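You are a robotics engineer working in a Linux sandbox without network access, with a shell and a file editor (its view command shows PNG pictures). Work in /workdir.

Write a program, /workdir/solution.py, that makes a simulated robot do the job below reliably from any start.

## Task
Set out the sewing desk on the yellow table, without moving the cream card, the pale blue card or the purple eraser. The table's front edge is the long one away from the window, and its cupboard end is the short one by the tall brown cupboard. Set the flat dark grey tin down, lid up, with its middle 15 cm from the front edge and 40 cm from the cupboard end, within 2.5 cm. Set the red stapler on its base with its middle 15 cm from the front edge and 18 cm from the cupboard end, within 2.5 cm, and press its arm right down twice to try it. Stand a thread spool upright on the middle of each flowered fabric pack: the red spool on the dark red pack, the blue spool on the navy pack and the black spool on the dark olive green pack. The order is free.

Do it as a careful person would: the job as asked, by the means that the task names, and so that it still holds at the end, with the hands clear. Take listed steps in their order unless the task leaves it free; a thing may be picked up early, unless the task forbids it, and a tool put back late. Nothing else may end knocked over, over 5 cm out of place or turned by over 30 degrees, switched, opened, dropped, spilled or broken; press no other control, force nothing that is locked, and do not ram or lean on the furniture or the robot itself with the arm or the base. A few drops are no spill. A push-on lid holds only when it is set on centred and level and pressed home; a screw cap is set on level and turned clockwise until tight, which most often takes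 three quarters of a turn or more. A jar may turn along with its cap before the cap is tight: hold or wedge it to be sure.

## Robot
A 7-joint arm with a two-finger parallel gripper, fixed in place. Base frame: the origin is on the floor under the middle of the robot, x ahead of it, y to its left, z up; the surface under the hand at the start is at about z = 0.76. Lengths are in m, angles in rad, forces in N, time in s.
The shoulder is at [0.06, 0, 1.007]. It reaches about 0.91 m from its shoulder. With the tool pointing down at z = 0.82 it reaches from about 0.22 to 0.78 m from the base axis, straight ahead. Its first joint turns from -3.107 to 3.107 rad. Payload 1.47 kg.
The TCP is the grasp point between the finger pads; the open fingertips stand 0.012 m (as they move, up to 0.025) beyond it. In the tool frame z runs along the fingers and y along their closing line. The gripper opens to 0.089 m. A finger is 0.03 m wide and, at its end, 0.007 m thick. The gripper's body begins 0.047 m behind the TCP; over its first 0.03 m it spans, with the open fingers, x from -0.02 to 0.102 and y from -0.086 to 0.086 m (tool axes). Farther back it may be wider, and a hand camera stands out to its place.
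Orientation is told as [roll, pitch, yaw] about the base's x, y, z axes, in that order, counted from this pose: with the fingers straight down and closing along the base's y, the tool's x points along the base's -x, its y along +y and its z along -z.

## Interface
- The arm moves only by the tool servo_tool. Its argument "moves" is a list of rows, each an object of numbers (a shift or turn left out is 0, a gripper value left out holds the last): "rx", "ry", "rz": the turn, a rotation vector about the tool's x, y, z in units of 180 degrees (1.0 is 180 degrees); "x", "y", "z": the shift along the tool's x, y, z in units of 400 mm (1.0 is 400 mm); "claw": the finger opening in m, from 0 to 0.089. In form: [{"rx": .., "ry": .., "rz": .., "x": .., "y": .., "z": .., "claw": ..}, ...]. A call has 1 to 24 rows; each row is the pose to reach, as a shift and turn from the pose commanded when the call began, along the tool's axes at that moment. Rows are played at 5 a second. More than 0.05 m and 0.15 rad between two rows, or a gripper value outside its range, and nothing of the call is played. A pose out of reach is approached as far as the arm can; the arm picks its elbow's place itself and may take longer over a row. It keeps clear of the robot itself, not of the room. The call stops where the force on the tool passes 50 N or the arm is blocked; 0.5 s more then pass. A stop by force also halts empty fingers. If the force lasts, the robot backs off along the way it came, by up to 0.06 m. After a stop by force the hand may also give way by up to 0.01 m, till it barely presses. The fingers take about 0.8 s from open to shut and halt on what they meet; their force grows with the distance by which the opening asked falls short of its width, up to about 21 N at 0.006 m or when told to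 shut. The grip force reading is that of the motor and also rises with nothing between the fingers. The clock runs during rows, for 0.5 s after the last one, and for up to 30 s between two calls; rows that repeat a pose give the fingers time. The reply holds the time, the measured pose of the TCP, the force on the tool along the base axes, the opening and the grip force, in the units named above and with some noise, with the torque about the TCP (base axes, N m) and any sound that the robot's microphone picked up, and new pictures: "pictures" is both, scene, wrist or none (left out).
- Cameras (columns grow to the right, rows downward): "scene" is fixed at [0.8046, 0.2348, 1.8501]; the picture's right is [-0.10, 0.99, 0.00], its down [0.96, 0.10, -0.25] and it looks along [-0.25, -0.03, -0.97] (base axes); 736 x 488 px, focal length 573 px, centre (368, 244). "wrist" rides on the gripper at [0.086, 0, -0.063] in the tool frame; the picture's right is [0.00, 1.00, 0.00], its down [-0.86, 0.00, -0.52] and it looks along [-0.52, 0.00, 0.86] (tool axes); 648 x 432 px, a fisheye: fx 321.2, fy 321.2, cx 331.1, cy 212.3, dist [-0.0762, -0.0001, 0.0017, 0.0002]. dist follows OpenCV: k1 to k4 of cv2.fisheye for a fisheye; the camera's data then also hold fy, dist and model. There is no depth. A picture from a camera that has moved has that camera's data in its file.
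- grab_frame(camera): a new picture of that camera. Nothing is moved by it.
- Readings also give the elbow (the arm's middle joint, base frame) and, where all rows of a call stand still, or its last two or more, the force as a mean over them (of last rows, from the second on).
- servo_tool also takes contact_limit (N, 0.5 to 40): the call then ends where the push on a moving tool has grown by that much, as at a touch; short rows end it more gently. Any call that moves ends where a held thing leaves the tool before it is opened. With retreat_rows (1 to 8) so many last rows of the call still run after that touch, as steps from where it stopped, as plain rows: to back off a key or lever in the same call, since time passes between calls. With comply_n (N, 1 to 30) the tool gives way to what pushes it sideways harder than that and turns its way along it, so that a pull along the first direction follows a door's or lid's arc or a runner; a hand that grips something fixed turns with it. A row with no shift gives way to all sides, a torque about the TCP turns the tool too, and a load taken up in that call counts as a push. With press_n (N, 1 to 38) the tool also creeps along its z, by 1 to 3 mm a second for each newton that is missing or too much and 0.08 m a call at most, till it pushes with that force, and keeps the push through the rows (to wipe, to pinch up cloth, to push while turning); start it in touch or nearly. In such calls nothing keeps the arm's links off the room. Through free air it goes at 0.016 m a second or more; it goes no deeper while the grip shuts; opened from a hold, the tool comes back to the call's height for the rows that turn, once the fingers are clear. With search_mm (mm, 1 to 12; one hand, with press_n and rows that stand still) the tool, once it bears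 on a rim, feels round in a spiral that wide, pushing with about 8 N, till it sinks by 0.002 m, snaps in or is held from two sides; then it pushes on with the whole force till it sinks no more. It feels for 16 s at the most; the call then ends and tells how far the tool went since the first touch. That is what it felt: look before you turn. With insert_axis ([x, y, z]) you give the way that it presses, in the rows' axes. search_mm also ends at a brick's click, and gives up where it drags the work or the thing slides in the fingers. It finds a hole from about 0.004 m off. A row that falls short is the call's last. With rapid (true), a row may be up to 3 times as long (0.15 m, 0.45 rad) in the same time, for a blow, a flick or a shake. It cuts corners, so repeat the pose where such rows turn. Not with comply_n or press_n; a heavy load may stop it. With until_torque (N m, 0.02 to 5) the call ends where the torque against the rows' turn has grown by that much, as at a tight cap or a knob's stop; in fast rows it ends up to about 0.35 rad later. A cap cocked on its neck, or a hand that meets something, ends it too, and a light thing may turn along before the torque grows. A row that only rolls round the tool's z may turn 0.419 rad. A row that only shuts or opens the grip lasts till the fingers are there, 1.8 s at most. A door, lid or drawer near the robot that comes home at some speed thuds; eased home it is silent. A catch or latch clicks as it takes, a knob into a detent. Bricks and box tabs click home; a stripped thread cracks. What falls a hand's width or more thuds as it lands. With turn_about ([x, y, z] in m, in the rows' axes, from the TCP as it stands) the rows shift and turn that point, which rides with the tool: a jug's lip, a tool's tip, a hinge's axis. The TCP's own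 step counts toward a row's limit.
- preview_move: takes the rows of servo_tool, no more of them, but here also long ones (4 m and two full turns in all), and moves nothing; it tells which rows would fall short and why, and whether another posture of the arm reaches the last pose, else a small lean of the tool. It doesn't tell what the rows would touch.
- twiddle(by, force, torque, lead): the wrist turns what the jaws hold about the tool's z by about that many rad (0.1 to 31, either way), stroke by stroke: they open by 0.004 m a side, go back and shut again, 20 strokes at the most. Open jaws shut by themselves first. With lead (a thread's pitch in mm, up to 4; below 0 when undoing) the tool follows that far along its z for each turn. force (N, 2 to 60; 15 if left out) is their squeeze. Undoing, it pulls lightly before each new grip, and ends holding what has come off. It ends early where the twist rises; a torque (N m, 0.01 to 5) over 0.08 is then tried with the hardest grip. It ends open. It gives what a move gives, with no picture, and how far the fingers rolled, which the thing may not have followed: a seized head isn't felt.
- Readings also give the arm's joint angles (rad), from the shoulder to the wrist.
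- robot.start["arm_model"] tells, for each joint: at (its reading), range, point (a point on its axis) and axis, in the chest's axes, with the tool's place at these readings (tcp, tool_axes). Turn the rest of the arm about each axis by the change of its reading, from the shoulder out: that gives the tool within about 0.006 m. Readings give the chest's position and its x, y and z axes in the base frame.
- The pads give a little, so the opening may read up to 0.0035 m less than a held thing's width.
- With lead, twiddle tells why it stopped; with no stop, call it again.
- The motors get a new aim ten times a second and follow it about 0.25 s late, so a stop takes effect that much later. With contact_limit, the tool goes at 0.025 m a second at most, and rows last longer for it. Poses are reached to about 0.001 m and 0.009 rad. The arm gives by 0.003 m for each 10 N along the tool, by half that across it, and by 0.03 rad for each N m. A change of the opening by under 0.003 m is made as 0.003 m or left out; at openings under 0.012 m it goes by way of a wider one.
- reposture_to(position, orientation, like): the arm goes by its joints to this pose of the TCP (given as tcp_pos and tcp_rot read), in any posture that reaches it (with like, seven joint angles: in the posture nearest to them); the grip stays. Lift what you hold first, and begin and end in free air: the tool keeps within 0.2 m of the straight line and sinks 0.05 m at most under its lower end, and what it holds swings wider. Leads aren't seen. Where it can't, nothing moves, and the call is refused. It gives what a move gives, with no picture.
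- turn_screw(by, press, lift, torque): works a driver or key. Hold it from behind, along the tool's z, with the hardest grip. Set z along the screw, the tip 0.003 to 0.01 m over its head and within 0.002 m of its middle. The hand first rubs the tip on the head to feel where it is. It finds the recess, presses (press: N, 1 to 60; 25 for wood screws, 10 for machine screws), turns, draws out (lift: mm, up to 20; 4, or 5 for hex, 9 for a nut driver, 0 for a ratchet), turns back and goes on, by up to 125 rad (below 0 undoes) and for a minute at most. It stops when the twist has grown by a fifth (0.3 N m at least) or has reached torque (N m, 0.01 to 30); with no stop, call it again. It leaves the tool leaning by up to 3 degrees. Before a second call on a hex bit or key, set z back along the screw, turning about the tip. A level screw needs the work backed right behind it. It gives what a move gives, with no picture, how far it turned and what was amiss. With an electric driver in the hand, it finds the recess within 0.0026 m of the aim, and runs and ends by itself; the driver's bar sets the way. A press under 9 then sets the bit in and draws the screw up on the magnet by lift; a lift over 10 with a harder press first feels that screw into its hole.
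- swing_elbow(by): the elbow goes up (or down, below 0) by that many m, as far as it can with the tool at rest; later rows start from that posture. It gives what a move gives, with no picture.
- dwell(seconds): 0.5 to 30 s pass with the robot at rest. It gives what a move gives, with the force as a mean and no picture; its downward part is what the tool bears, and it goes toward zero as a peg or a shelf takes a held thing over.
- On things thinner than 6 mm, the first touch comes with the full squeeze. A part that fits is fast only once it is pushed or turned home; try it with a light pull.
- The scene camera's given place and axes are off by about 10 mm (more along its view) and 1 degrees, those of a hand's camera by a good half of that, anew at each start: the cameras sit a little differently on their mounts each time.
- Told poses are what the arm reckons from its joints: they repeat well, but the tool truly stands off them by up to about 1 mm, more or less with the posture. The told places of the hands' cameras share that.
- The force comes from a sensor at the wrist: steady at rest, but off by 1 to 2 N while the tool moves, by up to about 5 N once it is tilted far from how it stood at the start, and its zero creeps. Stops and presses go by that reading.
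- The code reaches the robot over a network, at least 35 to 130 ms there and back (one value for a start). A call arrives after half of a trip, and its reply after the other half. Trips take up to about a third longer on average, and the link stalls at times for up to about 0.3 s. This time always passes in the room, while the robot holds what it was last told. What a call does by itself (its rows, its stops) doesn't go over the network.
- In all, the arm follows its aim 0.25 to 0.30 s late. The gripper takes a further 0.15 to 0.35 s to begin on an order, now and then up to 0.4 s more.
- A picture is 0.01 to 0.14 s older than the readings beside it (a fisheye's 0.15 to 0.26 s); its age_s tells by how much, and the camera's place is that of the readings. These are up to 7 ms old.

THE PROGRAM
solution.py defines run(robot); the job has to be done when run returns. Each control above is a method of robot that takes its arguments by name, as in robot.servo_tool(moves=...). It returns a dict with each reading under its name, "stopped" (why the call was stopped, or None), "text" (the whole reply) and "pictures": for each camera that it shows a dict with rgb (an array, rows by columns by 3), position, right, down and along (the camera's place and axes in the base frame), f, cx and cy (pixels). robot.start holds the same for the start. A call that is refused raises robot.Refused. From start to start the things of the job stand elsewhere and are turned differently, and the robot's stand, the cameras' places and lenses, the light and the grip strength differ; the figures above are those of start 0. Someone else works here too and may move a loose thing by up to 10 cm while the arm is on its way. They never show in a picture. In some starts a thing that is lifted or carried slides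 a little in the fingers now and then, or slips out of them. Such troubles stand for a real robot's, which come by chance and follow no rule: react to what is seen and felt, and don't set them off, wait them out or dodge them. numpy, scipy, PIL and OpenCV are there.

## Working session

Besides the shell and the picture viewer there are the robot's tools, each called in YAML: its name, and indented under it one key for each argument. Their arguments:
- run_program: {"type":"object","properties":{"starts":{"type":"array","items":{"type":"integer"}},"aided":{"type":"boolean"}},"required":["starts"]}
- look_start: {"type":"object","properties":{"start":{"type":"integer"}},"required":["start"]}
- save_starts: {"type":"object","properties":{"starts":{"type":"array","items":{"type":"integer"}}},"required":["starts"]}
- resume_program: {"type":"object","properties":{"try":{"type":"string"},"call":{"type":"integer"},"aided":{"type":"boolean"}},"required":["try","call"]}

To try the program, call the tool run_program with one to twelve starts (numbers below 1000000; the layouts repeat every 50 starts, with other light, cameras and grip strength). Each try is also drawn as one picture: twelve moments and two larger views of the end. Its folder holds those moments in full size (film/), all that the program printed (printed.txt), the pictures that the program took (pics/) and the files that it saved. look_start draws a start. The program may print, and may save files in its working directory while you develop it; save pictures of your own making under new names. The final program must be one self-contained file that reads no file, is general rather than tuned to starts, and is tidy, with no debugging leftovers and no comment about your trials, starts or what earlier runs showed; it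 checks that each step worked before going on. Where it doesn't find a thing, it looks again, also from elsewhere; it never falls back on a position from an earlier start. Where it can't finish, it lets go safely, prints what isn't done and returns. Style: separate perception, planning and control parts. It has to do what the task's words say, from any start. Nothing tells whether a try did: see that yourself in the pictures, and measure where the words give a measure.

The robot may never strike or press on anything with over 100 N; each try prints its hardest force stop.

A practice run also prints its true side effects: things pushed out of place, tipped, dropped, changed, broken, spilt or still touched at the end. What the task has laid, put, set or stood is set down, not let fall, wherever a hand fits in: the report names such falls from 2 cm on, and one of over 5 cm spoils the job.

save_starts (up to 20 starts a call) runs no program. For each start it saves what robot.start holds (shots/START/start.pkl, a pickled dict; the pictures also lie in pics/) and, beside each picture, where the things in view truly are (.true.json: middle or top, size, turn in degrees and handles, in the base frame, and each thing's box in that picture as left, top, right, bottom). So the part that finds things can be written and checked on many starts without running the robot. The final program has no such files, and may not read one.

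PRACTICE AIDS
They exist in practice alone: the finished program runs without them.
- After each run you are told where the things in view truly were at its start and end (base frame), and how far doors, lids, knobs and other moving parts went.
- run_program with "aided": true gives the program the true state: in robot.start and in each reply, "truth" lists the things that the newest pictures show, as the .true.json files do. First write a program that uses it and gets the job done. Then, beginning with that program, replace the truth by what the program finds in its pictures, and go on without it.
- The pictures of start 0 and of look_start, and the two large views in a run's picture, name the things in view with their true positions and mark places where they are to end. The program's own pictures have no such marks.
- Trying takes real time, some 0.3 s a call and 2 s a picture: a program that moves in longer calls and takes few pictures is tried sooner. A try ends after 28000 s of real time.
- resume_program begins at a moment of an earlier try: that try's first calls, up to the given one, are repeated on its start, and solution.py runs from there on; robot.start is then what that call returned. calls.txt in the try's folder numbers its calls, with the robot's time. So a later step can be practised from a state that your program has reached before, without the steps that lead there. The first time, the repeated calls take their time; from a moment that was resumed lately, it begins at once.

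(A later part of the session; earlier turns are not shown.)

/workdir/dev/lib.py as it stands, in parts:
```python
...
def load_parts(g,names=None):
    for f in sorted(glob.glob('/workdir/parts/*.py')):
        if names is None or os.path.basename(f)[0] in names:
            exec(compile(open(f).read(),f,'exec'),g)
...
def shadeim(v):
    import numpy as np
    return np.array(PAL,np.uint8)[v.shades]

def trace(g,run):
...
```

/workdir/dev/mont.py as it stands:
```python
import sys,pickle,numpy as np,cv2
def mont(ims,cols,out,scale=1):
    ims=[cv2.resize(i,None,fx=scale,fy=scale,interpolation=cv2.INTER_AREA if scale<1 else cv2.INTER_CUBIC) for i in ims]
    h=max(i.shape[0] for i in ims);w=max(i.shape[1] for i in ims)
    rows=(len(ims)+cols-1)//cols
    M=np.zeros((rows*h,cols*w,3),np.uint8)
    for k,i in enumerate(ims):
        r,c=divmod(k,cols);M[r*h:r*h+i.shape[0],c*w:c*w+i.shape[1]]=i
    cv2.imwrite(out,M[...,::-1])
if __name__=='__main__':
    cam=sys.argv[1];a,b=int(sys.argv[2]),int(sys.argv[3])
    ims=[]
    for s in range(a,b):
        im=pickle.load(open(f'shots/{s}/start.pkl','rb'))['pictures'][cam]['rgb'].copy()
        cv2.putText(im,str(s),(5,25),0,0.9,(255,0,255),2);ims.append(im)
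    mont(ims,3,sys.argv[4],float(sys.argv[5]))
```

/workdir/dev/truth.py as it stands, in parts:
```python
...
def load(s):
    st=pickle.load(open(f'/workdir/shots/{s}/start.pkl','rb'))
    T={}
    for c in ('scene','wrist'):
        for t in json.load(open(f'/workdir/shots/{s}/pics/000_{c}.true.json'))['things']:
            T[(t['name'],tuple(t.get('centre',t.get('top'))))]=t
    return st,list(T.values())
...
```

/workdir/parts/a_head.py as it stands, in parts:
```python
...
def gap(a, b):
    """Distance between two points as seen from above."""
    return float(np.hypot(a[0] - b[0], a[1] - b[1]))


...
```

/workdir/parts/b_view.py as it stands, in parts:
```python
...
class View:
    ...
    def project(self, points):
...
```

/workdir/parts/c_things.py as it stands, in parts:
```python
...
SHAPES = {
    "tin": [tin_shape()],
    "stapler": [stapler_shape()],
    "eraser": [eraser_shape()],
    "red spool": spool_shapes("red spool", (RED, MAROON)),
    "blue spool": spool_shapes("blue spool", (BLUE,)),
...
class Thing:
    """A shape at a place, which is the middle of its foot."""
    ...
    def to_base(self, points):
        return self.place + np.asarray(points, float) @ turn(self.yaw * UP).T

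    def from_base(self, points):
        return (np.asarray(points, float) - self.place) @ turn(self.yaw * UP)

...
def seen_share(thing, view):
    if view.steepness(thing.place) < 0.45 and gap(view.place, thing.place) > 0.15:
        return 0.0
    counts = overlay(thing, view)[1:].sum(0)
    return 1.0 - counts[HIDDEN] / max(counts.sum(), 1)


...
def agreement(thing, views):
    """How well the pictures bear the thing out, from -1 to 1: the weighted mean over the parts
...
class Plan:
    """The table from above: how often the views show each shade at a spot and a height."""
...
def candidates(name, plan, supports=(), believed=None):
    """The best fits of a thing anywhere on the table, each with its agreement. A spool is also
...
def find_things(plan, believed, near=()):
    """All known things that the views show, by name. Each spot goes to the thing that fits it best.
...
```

```bash
cd /workdir && for s in 101 108 122 142 124; do echo "== $s"; cat runs/014_start$s/events.txt | cut -c1-230 | grep -v '^  File\|^    ' ; done; cat dev/showtr.py dev/lib.py
```

```text
== 101
[30] LOOK pic 9 tinn:287,815,0 erar:196,222,0 star:138,598,0 olik:526,457,-3 redk:486,305,0 navk:371,371,3 blal:474,734,0 blul:328,587,0 redl:307,247,0
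[30] TRANSFER red spool cost 3.2 reh 0.0 tilt 1.0 twist -1.1 -1.0 goal off 0
[47]   sight red spool pic 9 moved 1.4 q 0.56
[52]   sight red spool pic 11 moved 0.0 q 0.92
[54]   closed 0.0273
[75]   set_down -0.2 push 1.13
[80]   sight red spool pic 14 moved 0.5 q 0.81
[80] TRANSFER stapler cost 0.7 reh 0.0 tilt 0.2 twist 1.3 0.2 goal off 13
[94]   sight stapler pic 15 moved 2.1 q 0.76
[98]   sight stapler pic 17 moved 1.6 q 0.81
[100]   closed 0.0353
[120]   set_down 6.9 push 1.66
[125]   sight stapler pic 20 moved 3.9 q 0.69
[133]   sight stapler pic 21 moved 3.3 q 0.89
[144]   press depth 14.8
[154]   press depth 14.7
[154] TRANSFER tin cost 0.6 reh 0.1 tilt 0.3 twist 1.4 0.9 goal off 0
[166]   sight tin pic 23 moved 2.1 q 0.92
[170]   sight tin pic 25 moved 0.0 q 0.93
[172]   closed 0.0707
[184]    call 97 stop: stopped in row 1: the force on the tool changed by as much as was asked; the commanded pos z=0.7991
[193]   set_down 13.1 push 3.22
[197]   sight tin pic 28 moved 3.4 q 0.87
[205]   sight tin pic 29 moved 2.0 q 0.74
[215]   press depth 0.1
[215] TRANSFER black spool cost 1.2 reh 0.0 tilt 0.7 twist 0.0 0.1 goal off 0
[224]   sight black spool pic 31 moved 1.1 q 0.95
[228]   sight black spool pic 33 moved 0.7 q 0.92
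[230]   closed 0.0273
[248]   set_down 2.5 push 2.05
[253]   sight black spool pic 36 moved 0.7 q 0.84
[253] TRANSFER blue spool cost 0.0 reh 0.0 tilt 0.0 twist -0.1 -0.3 goal off 0
[263]   sight blue spool pic 37 moved 1.1 q 0.87
[267]   sight blue spool pic 39 moved 1.6 q 0.89
[269]   closed 0.0273
[284]   set_down 4.8 push 2.28
[289]   sight blue spool pic 42 moved 4.9 q 0.83
[320] LOOK pic 52 star:147,168,0 tinn:153,399,0 erar:197,222,0 olik:526,457,-3 redk:486,306,-1 navk:372,371,4 blal:527,457,13 redl:486,305,12 blul:372,376,19
real 645s
== 108
[31] LOOK pic 9 tinn:260,699,0 star:109,493,0 erar:29,482,0 olik:526,456,-2 redk:485,305,0 navk:373,372,7 blal:493,732,0 redl:253,301,0 blul:381,606,0
[31] TRANSFER red spool cost 5.5 reh 0.3 tilt 1.0 twist 0.1 -0.3 goal off 0
[50]   sight red spool pic 9 moved 0.0 q -1.00
[50] SURPRISE the red spool is not where it should be holding False width 0.054
[86] LOOK pic 19 tinn:259,699,0 star:109,493,0 erar:28,483,0 redk:485,305,0 olik:526,456,-2 navk:373,372,5 blal:493,732,1 blul:381,606,0 redl:261,396,1
[86] TRANSFER stapler cost 0.3 reh 0.0 tilt 0.2 twist -1.2 -0.2 goal off 0
[102]   sight stapler pic 19 moved 2.8 q 0.64
[107]   sight stapler pic 21 moved 2.1 q 0.78
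[109]   closed 0.0353
[132]   set_down 0.3 push 3.06
[137]   sight stapler pic 24 moved 1.9 q 0.62
[145]   sight stapler pic 25 moved 1.7 q 0.61
[156]   press depth 12.2
[166]   press depth 12.4
[166] TRANSFER tin cost 0.2 reh 0.0 tilt 0.0 twist -1.3 -0.3 goal off 0
[178]   sight tin pic 27 moved 2.0 q 0.91
[183]   sight tin pic 29 moved 1.9 q 0.95
[185]   closed 0.0703
[208]   set_down 0.0 push 2.4
[212]   sight tin pic 32 moved 1.0 q 0.91
[212] TRANSFER black spool cost 0.6 reh 0.0 tilt 0.55 twist 0.2 0.3 goal off 0
[222]   sight black spool pic 33 moved 1.0 q 0.96
[227]   sight black spool pic 35 moved 1.1 q 0.73
[229]   closed 0.0272
[250]   set_down 1.2 push 3.44
[255]   sight black spool pic 38 moved 1.4 q 0.88
[255] TRANSFER blue spool cost 0.1 reh 0.0 tilt 0.2 twist -0.2 -0.1 goal off 0
[265]   sight blue spool pic 39 moved 1.1 q 0.83
[270]   sight blue spool pic 41 moved 0.5 q 0.88
[272]   closed 0.0272
[291]   set_down 1.7 push 2.87
[296]   sight blue spool pic 44 moved 3.2 q 0.85
[296] TRANSFER red spool cost 18.4 reh 2.2 tilt 0.85 twist -0.1 -0.6 goal off 0
[305]   sight red spool pic 45 moved 1.4 q 0.91
[310]   sight red spool pic 47 moved 1.4 q 0.94
[312]   closed 0.0272
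[334]   set_down 0.4 push 4.69
[338]   sight red spool pic 50 moved 1.0 q 0.78
[372] LOOK pic 60 tinn:151,403,0 star:150,180,0 erar:29,483,0 olik:526,456,-3 redk:484,305,2 navk:372,371,2 blal:527,456,12 redl:486,304,11 blul:373,375,19
real 780s
== 122
[32] LOOK pic 9 tinn:273,767,0 star:139,494,0 erar:186,282,0 redk:486,306,-3 olik:527,458,-4 navk:371,373,-2 blal:551,720,0 blul:360,568,-1 redl:255,334,0
[32] TRANSFER stapler cost 0.3 reh 0.0 tilt 0.0 twist 1.4 0.6 goal off 0
[55]   sight stapler pic 9 moved 69.8 q 0.55
[55] SURPRISE the stapler is not where it should be holding False width 0.064
[89] LOOK pic 19 tinn:273,767,0 star:81,496,0 erar:186,282,0 redk:486,306,-1 olik:527,458,-4 navk:372,373,0 blal:551,721,0 redl:256,334,0 blul:359,568,-1
[89] TRANSFER stapler cost 0.1 reh 0.0 tilt 0.0 twist 0.8 0.6 goal off 0
[106]   sight stapler pic 19 moved 1.6 q 0.83
[110]   sight stapler pic 21 moved 2.5 q 0.80
[113]   closed 0.0352
[138]   set_down -0.1 push 2.08
[143]   sight stapler pic 24 moved 2.1 q 0.83
[152]   sight stapler pic 25 moved 2.0 q 0.89
[162]   press depth 14.1
[172]   press depth 14.2
[172] TRANSFER tin cost 0.3 reh 0.0 tilt 0.0 twist 1.4 0.2 goal off 0
[185]   sight tin pic 27 moved 1.3 q 0.91
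[189]   sight tin pic 29 moved 2.3 q 0.86
[191]   closed 0.0705
[216]   set_down 0.4 push -0.26
[220]   sight tin pic 32 moved 4.9 q 0.93
[220] TRANSFER black spool cost 1.0 reh 0.0 tilt 0.7 twist -0.0 0.0 goal off 0
[229]   sight black spool pic 33 moved 1.1 q 0.93
[234]   sight black spool pic 35 moved 1.6 q 0.87
[236]   closed 0.0272
[254]   set_down 3.2 push 2.07
[259]   sight black spool pic 38 moved 2.2 q 0.84
[259] TRANSFER blue spool cost 0.1 reh 0.0 tilt 0.2 twist 0.1 0.1 goal off 0
[268]   sight blue spool pic 39 moved 1.4 q 0.84
[272]   sight blue spool pic 41 moved 1.4 q 0.88
[274]   closed 0.0272
[287]   set_down 6.5 push 1.58
[291]   sight blue spool pic 44 moved 3.2 q 0.75
[291] TRANSFER red spool cost 8.3 reh 1.1 tilt 1.0 twist -0.6 -1.1 goal off 0
[302]   sight red spool pic 45 moved 2.0 q 0.33
[306]   sight red spool pic 47 moved 0.5 q 0.91
[308]   closed 0.0272
[330]   set_down 0.9 push 2.17
[335]   sight red spool pic 50 moved 1.0 q 0.78
[367] LOOK pic 60 tinn:154,397,0 star:150,179,0 erar:186,282,0 redk:487,307,-1 olik:527,458,-4 navk:372,373,4 blal:528,457,12 blul:372,376,19 redl:487,304,12
real 773s
== 142
[31] LOOK pic 9 tinn:310,775,0 star:61,452,0 erar:189,236,0 olik:526,457,-3 redk:485,305,-1 navk:372,371,6 blal:473,731,0 redl:261,280,-1 blul:310,525,0
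[31] TRANSFER red spool cost 5.6 reh 1.2 tilt 0.85 twist 0.4 -0.5 goal off 0
[49]   sight red spool pic 9 moved 1.4 q 0.86
[54]   sight red spool pic 11 moved 1.0 q 0.91
[56]   closed 0.0274
[80]   set_down -0.2 push 1.62
[84]   sight red spool pic 14 moved 1.0 q 0.72
[84] TRANSFER stapler cost 0.4 reh 0.0 tilt 0.2 twist -1.5 -0.4 goal off 0
[100]   sight stapler pic 15 moved 4.3 q 0.65
[104]   sight stapler pic 17 moved 1.2 q 0.65
[107]   closed 0.0353
[126]   set_down 3.4 push 2.44
[131]   sight stapler pic 20 moved 2.8 q 0.59
[137]   sight stapler pic 21 moved 1.6 q 0.68
[148]   press depth 11.8
[158]   press depth 11.8
[158] TRANSFER black spool cost 2.1 reh 0.0 tilt 1.0 twist -0.5 -0.4 goal off 0
[170]   sight black spool pic 23 moved 1.1 q 0.87
[174]   sight black spool pic 25 moved 0.7 q 0.91
[176]   closed 0.0274
[197]   set_down 2.5 push 1.24
[201]   sight black spool pic 28 moved 2.2 q 0.72
[201] TRANSFER blue spool cost 0.1 reh 0.0 tilt 0.2 twist -0.3 -0.3 goal off 0
[214]   sight blue spool pic 29 moved 0.7 q 0.80
[218]   sight blue spool pic 31 moved 0.0 q 0.88
[220]   closed 0.0274
[224]    call 122 stop: stopped in row 5: the held thing left the tool; the commanded pose is now the measured one z=0.8423
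[224] SURPRISE it slipped out of the fingers holding False width 0.0
[258] LOOK pic 41 tinn:310,775,0 star:151,181,0 erar:189,236,0 redk:485,305,-2 olik:526,457,-3 navk:372,372,5 blal:527,457,13 redl:486,305,11 blul:327,503,0
[258] TRANSFER blue spool cost 0.1 reh 0.0 tilt 0.2 twist -0.3 -0.3 goal off 0
[274]   sight blue spool pic 41 moved 1.1 q 0.88
[279]   sight blue spool pic 43 moved 0.5 q 0.89
[281]   closed 0.0274
[300]   set_down 2.3 push 1.99
[304]   sight blue spool pic 46 moved 3.5 q 0.86
[304] TRANSFER tin cost 10.1 reh 0.0 tilt 0.3 twist 1.5 0.9 goal off 0
[318]   sight tin pic 47 moved 2.3 q 0.92
[323]   sight tin pic 49 moved 0.5 q 0.92
[325]   closed 0.0707
[348]   set_down 0.6 push 2.32
[353]   sight tin pic 52 moved 3.5 q 0.90
[384] LOOK pic 62 tinn:153,399,0 star:152,180,0 erar:189,237,0 redk:485,304,-3 olik:526,457,-3 navk:372,372,4 blal:527,457,13 redl:486,305,12 blul:372,376,19
Traceback (most recent call last):
TypeError: can't multiply sequence by non-int of type 'numpy.bool'

real 749s
== 124
[30] LOOK pic 9 tinn:293,812,0 erar:127,133,0 star:190,492,0 redk:485,306,-1 olik:526,457,-3 navk:372,372,4 blal:502,683,0 blul:385,590,1 redl:112,147,0
[30] TRANSFER red spool cost 6.2 reh 0.0 tilt 1.0 twist -0.9 -1.0 goal off 0
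[48]   sight red spool pic 9 moved 0.0 q -0.84
[48] SURPRISE the red spool is not where it should be holding False width 0.054
[82] LOOK pic 19 tinn:294,812,0 erar:129,133,0 star:190,491,0 redk:485,306,0 olik:526,457,-3 navk:372,372,5 blal:502,683,0 blul:385,590,-1 redl:112,147,0
[82] TRANSFER red spool cost 3.0 reh 0.8 tilt 0.7 twist -0.6 -1.0 goal off 0
[96]   sight red spool pic 19 moved 0.0 q 0.11
[96] SURPRISE the red spool is not where it should be holding False width 0.054
[130] LOOK pic 29 tinn:294,812,0 erar:129,133,0 star:190,491,0 redk:485,306,0 olik:526,457,-3 navk:372,372,5 blal:502,683,0 blul:384,590,0 redl:111,147,-1
[130] TRANSFER red spool cost 3.1 reh 0.8 tilt 0.7 twist -0.6 -1.0 goal off 0
[143]   sight red spool pic 29 moved 0.0 q 0.12
[143] SURPRISE the red spool is not where it should be holding False width 0.054
[177] LOOK pic 39 tinn:294,812,0 erar:129,133,0 star:191,492,0 redk:485,305,-1 olik:526,457,-3 navk:372,372,5 blal:503,684,-1 blul:384,590,0 redl:111,147,-1
[177] TRANSFER red spool cost 3.0 reh 0.8 tilt 0.7 twist -0.6 -1.0 goal off 0
[190]   sight red spool pic 39 moved 0.0 q 0.11
[190] SURPRISE the red spool is not where it should be holding False width 0.054
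[224] LOOK pic 49 tinn:294,812,0 erar:128,133,0 star:191,492,0 redk:485,306,-1 olik:527,456,-3 navk:372,372,5 blal:502,683,0 blul:385,590,-1 redl:111,147,-1
[224] TRANSFER red spool cost 3.1 reh 0.8 tilt 0.7 twist -0.6 -1.0 goal off 0
[236]   sight red spool pic 49 moved 0.0 q 0.12
[236] SURPRISE the red spool is not where it should be holding False width 0.054
[270] LOOK pic 59 tinn:294,812,0 erar:129,133,0 star:191,492,0 redk:485,306,-1 olik:526,457,-3 navk:372,372,5 blal:502,683,0 blul:385,590,0 redl:111,147,0
[270] TRANSFER stapler cost 2.2 reh 0.0 tilt 0.0 twist 1.6 0.3 goal off 14
[287]   sight stapler pic 59 moved 1.6 q 0.83
[287] SURPRISE the red spool has been moved holding False width 0.064
[321] LOOK pic 70 tinn:294,812,0 erar:129,133,0 star:191,492,0 redk:485,306,0 olik:526,457,-3 navk:372,372,5 blal:502,683,0 blul:385,590,0 redl:111,147,-1
[321] TRANSFER stapler cost 1.9 reh 0.0 tilt 0.0 twist 1.6 0.3 goal off 14
[338]   sight stapler pic 70 moved 2.0 q 0.84
[338] SURPRISE the red spool has been moved holding False width 0.064
[373] LOOK pic 81 tinn:293,812,0 erar:129,133,0 star:191,492,0 redk:486,306,-1 olik:526,457,-3 navk:372,372,6 blal:503,684,0 blul:385,590,0 redl:111,147,-1
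[373] TRANSFER stapler cost 1.9 reh 0.0 tilt 0.0 twist -1.5 0.3 goal off 14
[390]   sight stapler pic 81 moved 4.2 q 0.82
[394]   sight stapler pic 83 moved 2.6 q 0.86
[396]   closed 0.0352
[420]   set_down 0.0 push 2.48
[426]   sight stapler pic 86 moved 4.1 q 0.71
[433]   sight stapler pic 87 moved 2.0 q 0.76
[443]   press depth 12.2
[453]   press depth 12.1
[453] TRANSFER black spool cost 1.1 reh 0.0 tilt 0.7 twist 0.1 0.1 goal off 0
[465]   sight black spool pic 89 moved 1.4 q 0.94
[469]   sight black spool pic 91 moved 1.0 q 0.92
[472]   closed 0.0272
[490]   set_down 2.1 push 2.86
[495]   sight black spool pic 94 moved 1.4 q 0.87
[495] TRANSFER blue spool cost 0.1 reh 0.0 tilt 0.2 twist -0.1 -0.0 goal off 0
[507]   sight blue spool pic 95 moved 1.0 q 0.84
[511]   sight blue spool pic 97 moved 0.5 q 0.90
[514]   closed 0.0272
[533]   set_down 1.5 push 2.54
[537]   sight blue spool pic 100 moved 2.7 q 0.84
[537] TRANSFER tin cost 12.1 reh 0.0 tilt 0.45 twist 1.5 0.9 goal off 0
[551]   sight tin pic 101 moved 1.4 q 0.93
[555]   sight tin pic 103 moved 1.1 q 0.92
[557]   closed 0.0709
[582]   set_down 0.2 push 2.97
[586]   sight tin pic 106 moved 3.9 q 0.87
[651] LOOK pic 123 tinn:153,398,0 star:150,192,0 erar:128,133,0 redk:485,306,0 olik:526,457,-3 navk:371,371,4 blal:527,457,13 blul:371,376,20 redl:300,223,-1
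Traceback (most recent call last):
TypeError: can't multiply sequence by non-int of type 'numpy.bool'

real 1217s
import sys,pickle,cv2,glob;sys.path.insert(0,'/workdir/dev')
from mont import mont
run=sys.argv[1]; idx=eval(sys.argv[2]); cols=int(sys.argv[3]) if len(sys.argv)>3 else 2; sc=float(sys.argv[4]) if len(sys.argv)>4 else 1
L=pickle.load(open(glob.glob(f'/workdir/runs/{run}/trace.pkl')[0],'rb'))['log']
ims=[]
for i in idx:
    im=cv2.imdecode(L[i]['pic']['rgb'],1).copy(); cv2.putText(im,f"{i} t{L[i]['tag']}",(5,22),0,.7,(255,0,255),2); ims.append(im)
mont(ims,cols,'/workdir/dev/m.png',sc)
import glob,pickle,sys,time,os
sys.path.insert(0,'/workdir/dev')
from mont import mont
def load_parts(g,names=None):
    for f in sorted(glob.glob('/workdir/parts/*.py')):
        if names is None or os.path.basename(f)[0] in names:
            exec(compile(open(f).read(),f,'exec'),g)
STARTS=[0,1,3,4,6,7,8,10,11,12,13,14]
def log(s,run='010'): return pickle.load(open(glob.glob(f'/workdir/runs/{run}_start{s}/**/log.pkl',recursive=True)[0],'rb'))
def setup(g,s,run='010'):
    import numpy as np
    L=log(s,run); err=pickle.load(open('/workdir/dev/cal.pkl','rb'))[s]
    tt=[t for l in L for t in l['truth'] if t['name']=='yellow table'][0]; an=np.radians(tt['yaw']+90)
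    T=g['Table'](np.array(tt['top'])-0.16*g['direction'](an)-0.86*g['direction'](an+np.pi/2),an)
    def V(i):
        v=g['View'](L[i]['pic'],err[L[i]['cam']]); r=L[i].get('reading')
        if r: v.hide_robot(g['Pose'].read(r),r['gripper_width'],np.array(r['elbow']))
        return v
    return L,T,V
PAL=[(255,0,255),(230,200,60),(255,255,255),(110,110,110),(50,60,10),(220,0,0),(255,150,170),(20,50,220),(140,0,200),(0,200,160),(110,0,20)]
def shadeim(v):
    import numpy as np
    return np.array(PAL,np.uint8)[v.shades]

def trace(g,run):
    import numpy as np,cv2
    d=pickle.load(open(glob.glob(f'/workdir/runs/{run}/trace.pkl')[0],'rb')); L=d['log']
    looks=[i for i,l in enumerate(L) if 'things' in l]; err=L[looks[0]]['err']; T=g['Table'](*L[looks[0]]['table'])
    def V(i):
        v=g['View'](dict(L[i]['pic'],rgb=cv2.imdecode(L[i]['pic']['rgb'],1)),err[L[i]['cam']]); r=L[i]['reading']
        v.hide_robot(g['Pose'].read(r),r['gripper_width'],np.array(r['elbow'])); return v
    def TH(k=0): return {n:g['Thing'](g['SHAPES'][n][a],p,y) for n,(a,p,y) in L[looks[k]]['things'].items()}
    return L,T,V,TH,looks,d['calls']
```

```bash
cd /workdir && python3 dev/showtr.py 014_start124 "[0,2,3,8]" 2 1.0
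```

```text
(no output)
```

View /workdir/dev/m.png

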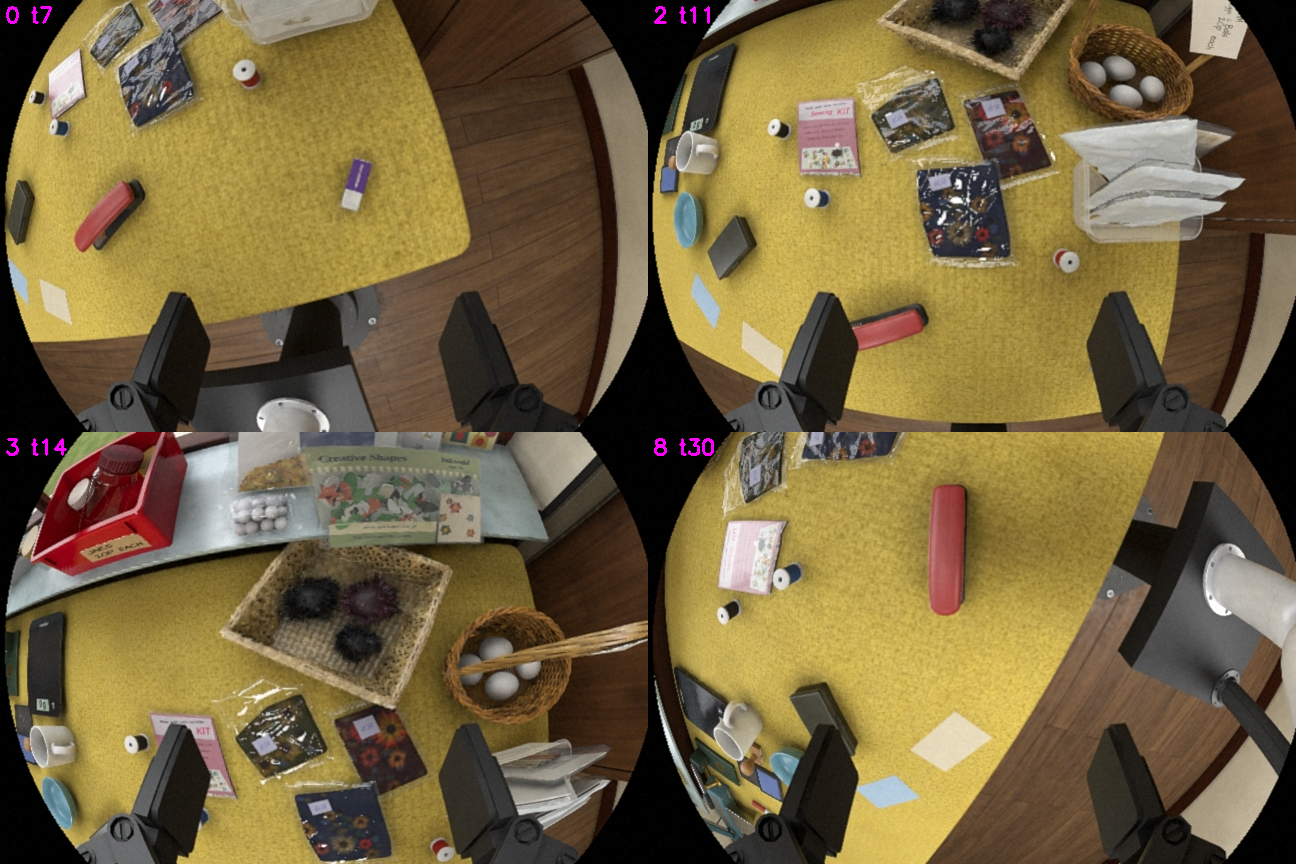

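```bash
cd /workdir && cat > dev/t1.py <<'E'
import sys;sys.path.insert(0,'/workdir/dev')
from lib import *
load_parts(globals(),'abcd')
L,T,V,TH,looks,calls=trace(globals(),'014_start124')
views=[V(i) for i in range(9)]
p=Plan(T,views)
th=TH(0)
for t,s in candidates('red spool',p,[th[n].place for n in th if 'pack' in n]+[T.corner]):
    print(np.round(T.from_base(t.place)*1000),t.shape.lying,round(s,2),[(i,round(agreement(t,[v]),2)) for i,v in enumerate(views) if seen_share(t,v)>.6])
t=Thing(SHAPES['red spool'][0],T.to_base([.3,.223,0]))
print([(i,round(seen_share(t,v),2),round(agreement(t,[v]),2)) for i,v in enumerate(views)])
ims=[]
for i in (0,1,2,6):
    v=views[i]
    for q in (t,th['red spool']):
        c=v.project(q.place+[0,0,.02]).astype(int).clip(30,[v.size[0]-30,v.size[1]-30])
        im=cv2.imdecode(L[i]['pic']['rgb'],1)
        ims+= [cv2.resize(x[c[1]-30:c[1]+30,c[0]-30:c[0]+30],None,fx=4,fy=4,interpolation=0) for x in (im,shadeim(v))]
mont(ims,4,'/workdir/dev/m.png',1)
E
python3 dev/t1.py
```

```text
[112. 147.  -0.] False 0.29 [(0, np.float64(0.3)), (6, np.float64(-0.45))]
[204. 453.  17.] True 0.18 [(0, np.float64(0.08)), (1, np.float64(0.27)), (2, np.float64(0.1)), (6, np.float64(0.28)), (7, np.float64(0.24)), (8, np.float64(0.12))]
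[300. 223.  -1.] False 0.17 [(0, np.float64(0.64)), (1, np.float64(-0.58)), (2, np.float64(0.43)), (6, np.float64(-0.9))]
[178. 526.   9.] True 0.14 [(0, np.float64(-0.13)), (1, np.float64(0.26)), (6, np.float64(0.28)), (7, np.float64(0.21)), (8, np.float64(0.1))]
[(0, np.float64(1.0), np.float64(0.6)), (1, np.float64(1.0), np.float64(-0.62)), (2, np.float64(1.0), np.float64(0.43)), (3, np.float64(0.0), 0.0), (4, np.float64(0.0), 0.0), (5, np.float64(0.0), 0.0), (6, np.float64(1.0), np.float64(-0.9)), (7, np.float64(0.19), np.float64(-0.42)), (8, np.float64(0.0), 0.0)]
```

View /workdir/dev/m.png

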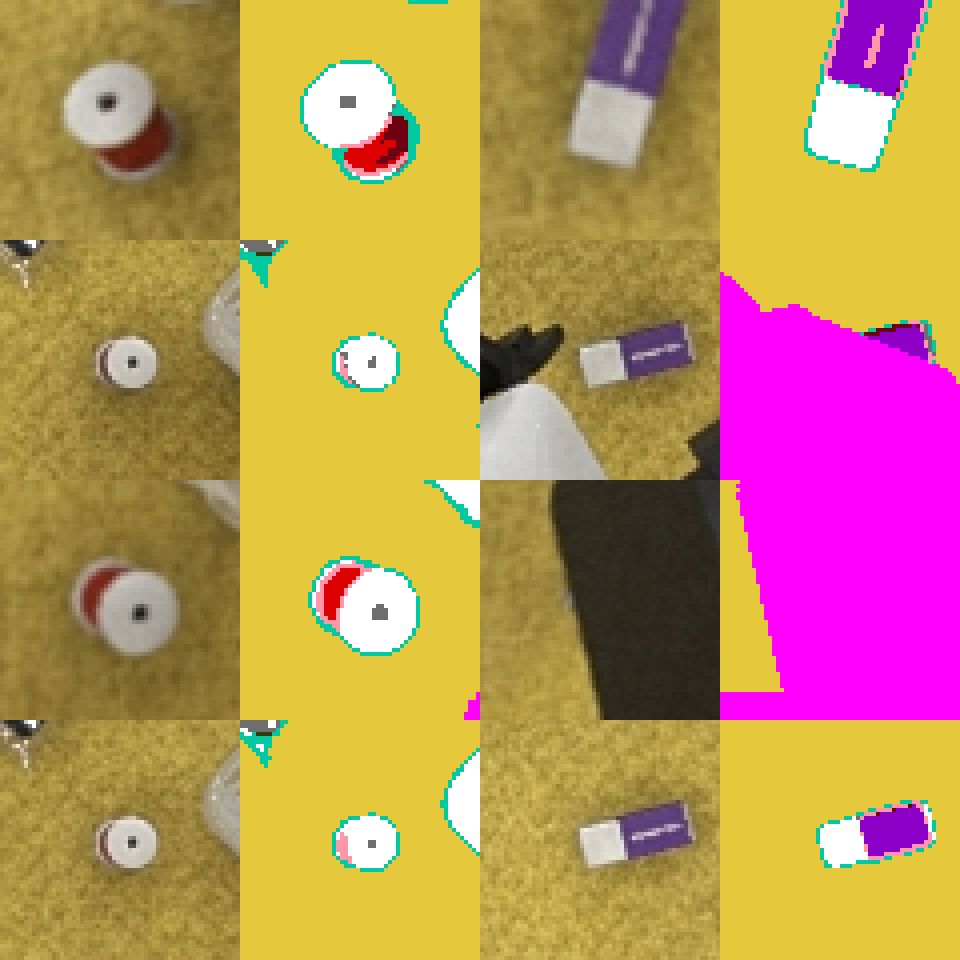

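```bash
cd /workdir && cat > dev/t2.py <<'E'
import sys;sys.path.insert(0,'/workdir/dev')
from lib import *
load_parts(globals(),'abcd')
L,T,V,TH,looks,calls=trace(globals(),'014_start124')
print(L[2]['truth'][:6]); print(looks)
E
python3 dev/t2.py | cut -c1-1500; cat dev/truth.py; for s in 104 105 106 111 113 114 125; do echo "== $s"; grep -h 'TRANSFER\|SURP\|set_down\|press\|stop' runs/014_start$s/events.txt | cut -c1-130 | sed 's/\[[0-9]*\]//; s/TRANSFER//; s/goal off/go/' | tr '\n' ';' | sed 's/  */ /g'; echo; grep -h 'sight' runs/014_start$s/events.txt | awk '{print $(NF-2)"/"$NF}' | tr '\n' ' '; echo; done
```

```text
[{'name': 'button tin', 'centre': [0.584, 0.473, 0.771], 'size': [0.128, 0.064, 0.022], 'yaw': -55.0, 'tilt': 0, 'foot_top_z': [0.76, 0.782]}, {'name': 'yellow table', 'top': [0.45, 0.52, 0.76], 'size': [1.56, 0.28], 'yaw': -90.0}, {'name': 'stapler', 'centre': [0.481, 0.153, 0.776], 'size': [0.15, 0.038, 0.032], 'yaw': -70.0, 'tilt': 0, 'foot_top_z': [0.76, 0.792]}, {'name': 'stapler arm', 'centre': [0.482, 0.152, 0.801], 'handles': [[0.467, 0.19, 0.816]], 'moves': 'turns', 'axis': [-0.94, -0.34, 0.0], 'pivot': [0.501, 0.097, 0.784], 'now': -0.0, 'shut_open': [0.0, 9.0]}, {'name': 'thread spool', 'centre': [0.59, -0.117, 0.781], 'size': [0.028, 0.028, 0.043], 'yaw': -101.0, 'tilt': 0, 'foot_top_z': [0.76, 0.803]}, {'name': 'red fabric pack', 'centre': [0.775, -0.035, 0.766], 'size': [0.113, 0.161, 0.012], 'yaw': -72.0, 'tilt': 0, 'foot_top_z': [0.76, 0.773]}]
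[8, 18, 28, 38, 48, 58, 69, 80, 122]
import json,pickle,numpy as np
def load(s):
    st=pickle.load(open(f'/workdir/shots/{s}/start.pkl','rb'))
    T={}
    for c in ('scene','wrist'):
        for t in json.load(open(f'/workdir/shots/{s}/pics/000_{c}.true.json'))['things']:
            T[(t['name'],tuple(t.get('centre',t.get('top'))))]=t
    return st,list(T.values())
def frame(T):
    t=[t for t in T if t['name']=='yellow table'][0]
    a=np.radians(t['yaw']+90)
    U=np.array([np.cos(a),np.sin(a)]);V=np.array([-np.sin(a),np.cos(a)])
    o=np.array(t['top'][:2])-0.16*U-0.86*V
    return o,U,V,a
== 104
 red spool cost 4.0 reh 1.2 tilt 0.7 twist 0.1 -1.0 go 0; set_down -0.0 push 2.38; stapler cost 0.4 reh 0.0 tilt 0.2 twist -1.5 0.1 go 2; set_down 0.1 push 2.46; press depth 11.8; press depth 11.6; tin cost 0.3 reh 0.0 tilt 0.0 twist 1.5 0.4 go 0; set_down 0.4 push 3.03; black spool cost 0.6 reh 0.0 tilt 0.55 twist 0.0 0.1 go 0; set_down 2.0 push 2.25; blue spool cost 0.1 reh 0.0 tilt 0.2 twist -0.1 -0.1 go 0; set_down 1.5 push 2.2;
1.1/0.93 1.1/0.91 0.7/0.87 2.3/0.60 1.6/0.77 1.0/0.57 5.0/0.52 2.5/0.90 1.1/0.93 3.5/0.91 1.1/0.95 0.7/0.76 1.4/0.86 0.5/0.83 1.1/0.87 4.0/0.78 
== 105
 red spool cost 1.5 reh 0.0 tilt 0.7 twist -0.9 -1.1 go 0; set_down -0.2 push 2.16; stapler cost 2.5 reh 0.0 tilt 0.0 twist 1.6 1.3 go 19; set_down 0.1 push 2.32; press depth 13.5; press depth 13.5; black spool cost 1.1 reh 0.0 tilt 0.7 twist -0.0 0.0 go 0; set_down 2.1 push 2.27; blue spool cost 0.1 reh 0.0 tilt 0.2 twist 0.0 -0.1 go 0; set_down 4.9 push 2.3; tin cost 12.9 reh 0.1 tilt 0.45 twist 1.4 1.3 go 0; set_down 3.3 push 1.14; return steps + ["trying the stapler"] * (self.presses < PRESSES) + ["shutting the tin"] * self.lid_in_doubt;
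0.7/0.92 1.1/0.74 0.5/0.87 0.5/0.84 0.0/0.83 1.4/0.82 3.0/0.83 0.7/0.94 1.0/0.91 0.7/0.89 0.7/0.73 0.5/0.87 4.5/0.80 1.1/0.91 1.1/0.91 2.8/0.87 
== 106
 red spool cost 6.3 reh 0.5 tilt 1.0 twist -0.3 -0.7 go 0; set_down -4.8 push 2.07; stapler cost 0.4 reh 0.0 tilt 0.0 twist 1.6 0.9 go 0; set_down -0.4 push 1.74; press depth 12.0; press depth 11.9; tin cost 0.3 reh 0.0 tilt 0.0 twist 1.4 0.1 go 0; set_down 0.5 push 0.55; blue spool cost 0.1 reh 0.0 tilt 0.2 twist -0.1 -0.3 go 0; set_down 2.1 push 1.62; black spool cost 9.1 reh 0.0 tilt 1.0 twist -0.2 -0.1 go 0; set_down 1.3 push 0.25;
0.7/0.48 1.0/0.92 1.8/0.78 2.1/0.84 0.7/0.82 1.3/0.84 5.0/0.51 1.6/0.73 4.2/0.55 3.6/0.90 1.1/0.81 0.5/0.89 2.5/0.84 1.1/0.83 1.1/0.94 1.5/0.83 
== 111
 red spool cost 2.1 reh 0.0 tilt 0.55 twist 0.6 -1.0 go 0; set_down -3.4 push 2.84; stapler cost 0.3 reh 0.0 tilt 0.0 twist -1.4 -0.1 go 0; set_down 0.8 push 2.67; press depth 12.1; press depth 12.2; tin cost 0.2 reh 0.0 tilt 0.0 twist 1.2 0.4 go 0; set_down 0.1 push 3.11; black spool cost 1.0 reh 0.0 tilt 0.7 twist 0.1 0.1 go 0; set_down 2.8 push 2.55; blue spool cost 0.1 reh 0.0 tilt 0.2 twist -0.2 -0.1 go 0; set_down 2.0 push 2.48;
1.1/0.93 0.7/0.83 1.8/0.93 2.0/0.79 1.0/0.82 3.1/0.71 0.5/0.60 3.5/0.91 0.0/0.92 4.0/0.93 1.1/0.95 1.0/0.92 0.7/0.88 1.6/0.82 0.5/0.73 3.2/0.82 
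== 113
 stapler cost 0.4 reh 0.0 tilt 0.2 twist -1.5 -0.3 go 0; set_down -0.2 push 2.2; press depth 11.8; press depth 11.5; tin cost 0.7 reh 0.0 tilt 0.3 twist 1.5 -0.0 go 3; set_down 7.0 push 3.85; press depth -0.6; black spool cost 0.9 reh 0.0 tilt 0.55 twist 0.0 0.0 go 0; set_down 2.9 push 2.67; blue spool cost 0.1 reh 0.0 tilt 0.2 twist -0.4 -0.4 go 0; set_down 2.2 push 2.84; red spool cost 10.8 reh 3.3 tilt 0.85 twist 0.1 -0.5 go 0; set_down 2.0 push 2.09;
2.8/0.54 0.5/0.71 2.0/0.52 0.5/0.58 2.0/0.91 1.5/0.92 3.5/0.92 1.1/0.92 1.0/0.95 1.1/0.80 1.0/0.85 0.7/0.83 0.0/0.89 3.5/0.85 1.6/0.89 0.7/0.93 0.7/0.76 
== 114
 red spool cost 6.2 reh 0.1 tilt 0.4 twist -0.0 -1.0 go 0; set_down 1.8 push 3.02; stapler cost 0.3 reh 0.0 tilt 0.0 twist 1.5 0.1 go 0; set_down 0.0 push 2.7; press depth 14.4; press depth 14.6; tin cost 0.3 reh 0.0 tilt 0.0 twist 1.5 0.4 go 0; set_down 0.8 push 0.67; black spool cost 0.3 reh 0.0 tilt 0.4 twist 0.3 0.4 go 0; set_down 3.4 push 2.59; blue spool cost 0.0 reh 0.0 tilt 0.0 twist -0.1 -0.1 go 0; set_down 0.4 push 2.39;
0.5/0.93 0.7/0.79 0.0/0.93 1.4/0.84 2.2/0.83 2.0/0.84 0.9/0.88 3.5/0.92 1.5/0.95 6.5/0.81 0.5/0.94 0.0/0.90 1.1/0.85 1.0/0.86 1.1/0.85 4.0/0.81 
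== 125
 red spool cost 3.8 reh 0.1 tilt 0.7 twist -0.4 -1.0 go 0; set_down 1.1 push 1.35; stapler cost 0.3 reh 0.0 tilt 0.0 twist -1.5 0.1 go 0; set_down 0.5 push 2.34; press depth 12.2; press depth 12.0; tin cost 0.3 reh 0.0 tilt 0.0 twist 1.5 0.1 go 0; set_down 0.4 push 2.33; black spool cost 1.3 reh 0.0 tilt 0.55 twist 0.9 0.4 go 0; set_down 2.5 push 1.78; blue spool cost 0.1 reh 0.0 tilt 0.2 twist -0.3 -0.3 go 0; call 154 stop: stopped in row 2: the force on the tool changed by as much as was asked; the commanded pos z=0.8193; set_down 11.7 push 2.09;
0.7/0.95 1.1/0.94 0.7/0.88 2.9/0.80 2.6/0.81 2.1/0.69 1.0/0.64 1.7/0.94 1.8/0.91 3.9/0.91 0.7/0.95 0.5/0.91 1.8/0.87 0.5/0.82 0.0/0.88 5.0/0.81 
```

```bash
cd /workdir && cat > dev/t_margin.py <<'E'
import sys;sys.path.insert(0,'/workdir/dev')
from lib import *
load_parts(globals(),'abcd')
from multiprocessing import Pool
NM={'button tin':'tin','stapler':'stapler','eraser':'eraser','red fabric pack':'red pack','navy fabric pack':'navy pack','olive fabric pack':'olive pack'}
def truth(L,idx):
    out={}
    for i in idx:
        tr=L[i]['truth'] or []
        sp=[t for t in tr if t['name']=='thread spool']
        if len(sp)==3: out.update(zip(('red spool','blue spool','black spool'),sp))
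        out.update({NM[t['name']]:t for t in tr if t['name'] in NM})
    return out
def cases():
    for f in sorted(glob.glob('/workdir/runs/*/trace.pkl')):
        run=f.split('/')[-2]
        if len(sys.argv)>1 and not any(a in run for a in sys.argv[1:]): continue
        L=pickle.load(open(f,'rb'))['log']; looks=[i for i,l in enumerate(L) if 'things' in l]
        if looks and L[0]['truth']:
            for k in sorted({0,len(looks)-1}): yield run,k
def one(a):
    run,k=a
    L,T,V,TH,looks,calls=trace(globals(),run); e=looks[k]
    n=9 if L[e-2]['cam']=='scene' and L[e-7]['cam']=='scene' else 16
    idx=range(e-n+1,e-n+10); tr=truth(L,idx); p=Plan(T,[V(i) for i in idx])
    rec={}; c0=globals().setdefault('_c0',candidates)
    def spy(name,*a,**k): rec[name]=c0(name,*a,**k); return rec[name]
    globals()['candidates']=spy
    f=find_things(p,{})
    row={}
    for name,c in rec.items():
        if name not in tr: continue
        ok=[s for t,s in c if gap(t.place,tr[name]['centre'])<.012 and t.shape.lying==(tr[name]['tilt']>45)]; bad=[(s,t) for t,s in c if gap(t.place,tr[name]['centre'])>.03]
        b=max(bad,key=lambda x:x[0],default=(-1,None))
        row[name]=(max(ok,default=-1),b[0],None if b[1] is None else (np.round(T.from_base(b[1].place)*1000).astype(int).tolist(),b[1].shape.lying), name in f and gap(f[name].place,tr[name]['centre'])<.012)
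    return run,k,row
if __name__=='__main__':
    with Pool(2) as P: R=P.map(one,list(cases()),1)
    for name in SHAPES:
        r=[(x[2][name],x[0][4:]+f'/{x[1]}') for x in R if name in x[2]]
        print(name,len(r),'WRONG',[b for a,b in r if not a[3]],'\n  true low',[(round(float(a[0]),2),b) for a,b in sorted(r,key=lambda x:x[0][0])[:3]],'\n  false high',[(round(float(a[1]),2),a[2],b) for a,b in sorted(r,key=lambda x:-x[0][1])[:3]])
E
export OMP_NUM_THREADS=1 OPENBLAS_NUM_THREADS=1; time python3 dev/t_margin.py
```

```text
tin 28 WRONG [] 
  true low [(0.79, 'start101/1'), (0.82, 'start106/0'), (0.84, 'start124/8')] 
  false high [(-1.0, None, 'start1/0'), (-1.0, None, 'start1/11'), (-1.0, None, 'start26/0')]
stapler 28 WRONG [] 
  true low [(0.71, 'start26/0'), (0.76, 'start101/0'), (0.76, 'start26/2')] 
  false high [(-1.0, None, 'start1/0'), (-1.0, None, 'start1/11'), (-1.0, None, 'start26/0')]
eraser 28 WRONG ['start26/2'] 
  true low [(0.36, 'start26/2'), (0.61, 'start105/1'), (0.63, 'start106/0')] 
  false high [(0.1, ([67, 633, 0], False), 'start105/1'), (0.1, ([32, 731, 0], False), 'start125/0'), (0.1, ([87, 628, 0], False), 'start104/0')]
red spool 28 WRONG ['start124/0', 'start124/8'] 
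  true low [(0.17, 'start124/0'), (0.2, 'start124/8'), (0.36, 'start26/0')] 
  false high [(0.29, ([112, 147, 0], False), 'start124/0'), (0.27, ([133, 609, 28], True), 'start1/0'), (0.25, ([111, 147, -1], False), 'start124/8')]
blue spool 28 WRONG [] 
  true low [(0.44, 'start105/0'), (0.51, 'start124/0'), (0.54, 'start104/0')] 
  false high [(0.29, ([112, 147, 0], False), 'start124/0'), (0.26, ([413, 370, 7], True), 'start111/1'), (0.25, ([111, 147, -1], False), 'start124/8')]
black spool 28 WRONG [] 
  true low [(0.72, 'start1/0'), (0.73, 'start26/0'), (0.75, 'start113/1')] 
  false high [(0.46, ([628, 918, 15], False), 'start108/0'), (0.42, ([631, 919, 6], False), 'start108/2'), (0.42, ([629, 923, 0], False), 'start106/0')]
red pack 28 WRONG [] 
  true low [(0.37, 'start101/1'), (0.39, 'start101/0'), (0.4, 'start125/1')] 
  false high [(0.2, ([452, 311, -4], False), 'start125/0'), (0.19, ([451, 310, -4], False), 'start113/1'), (0.17, ([452, 312, -4], False), 'start106/0')]
navy pack 28 WRONG [] 
  true low [(0.32, 'start124/8'), (0.32, 'start124/0'), (0.33, 'start101/1')] 
  false high [(0.07, ([482, 589, -2], False), 'start26/0'), (0.07, ([482, 589, 0], False), 'start105/1'), (0.07, ([483, 589, 1], False), 'start105/0')]
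olive pack 28 WRONG [] 
  true low [(0.34, 'start113/0'), (0.35, 'start124/8'), (0.35, 'start124/0')] 
  false high [(0.29, ([518, 418, -4], False), 'start142/2'), (0.27, ([495, 434, -4], False), 'start125/0'), (0.27, ([498, 433, -4], False), 'start104/1')]
real	1m32.990s
user	3m0.648s
sys	0m1.501s
```

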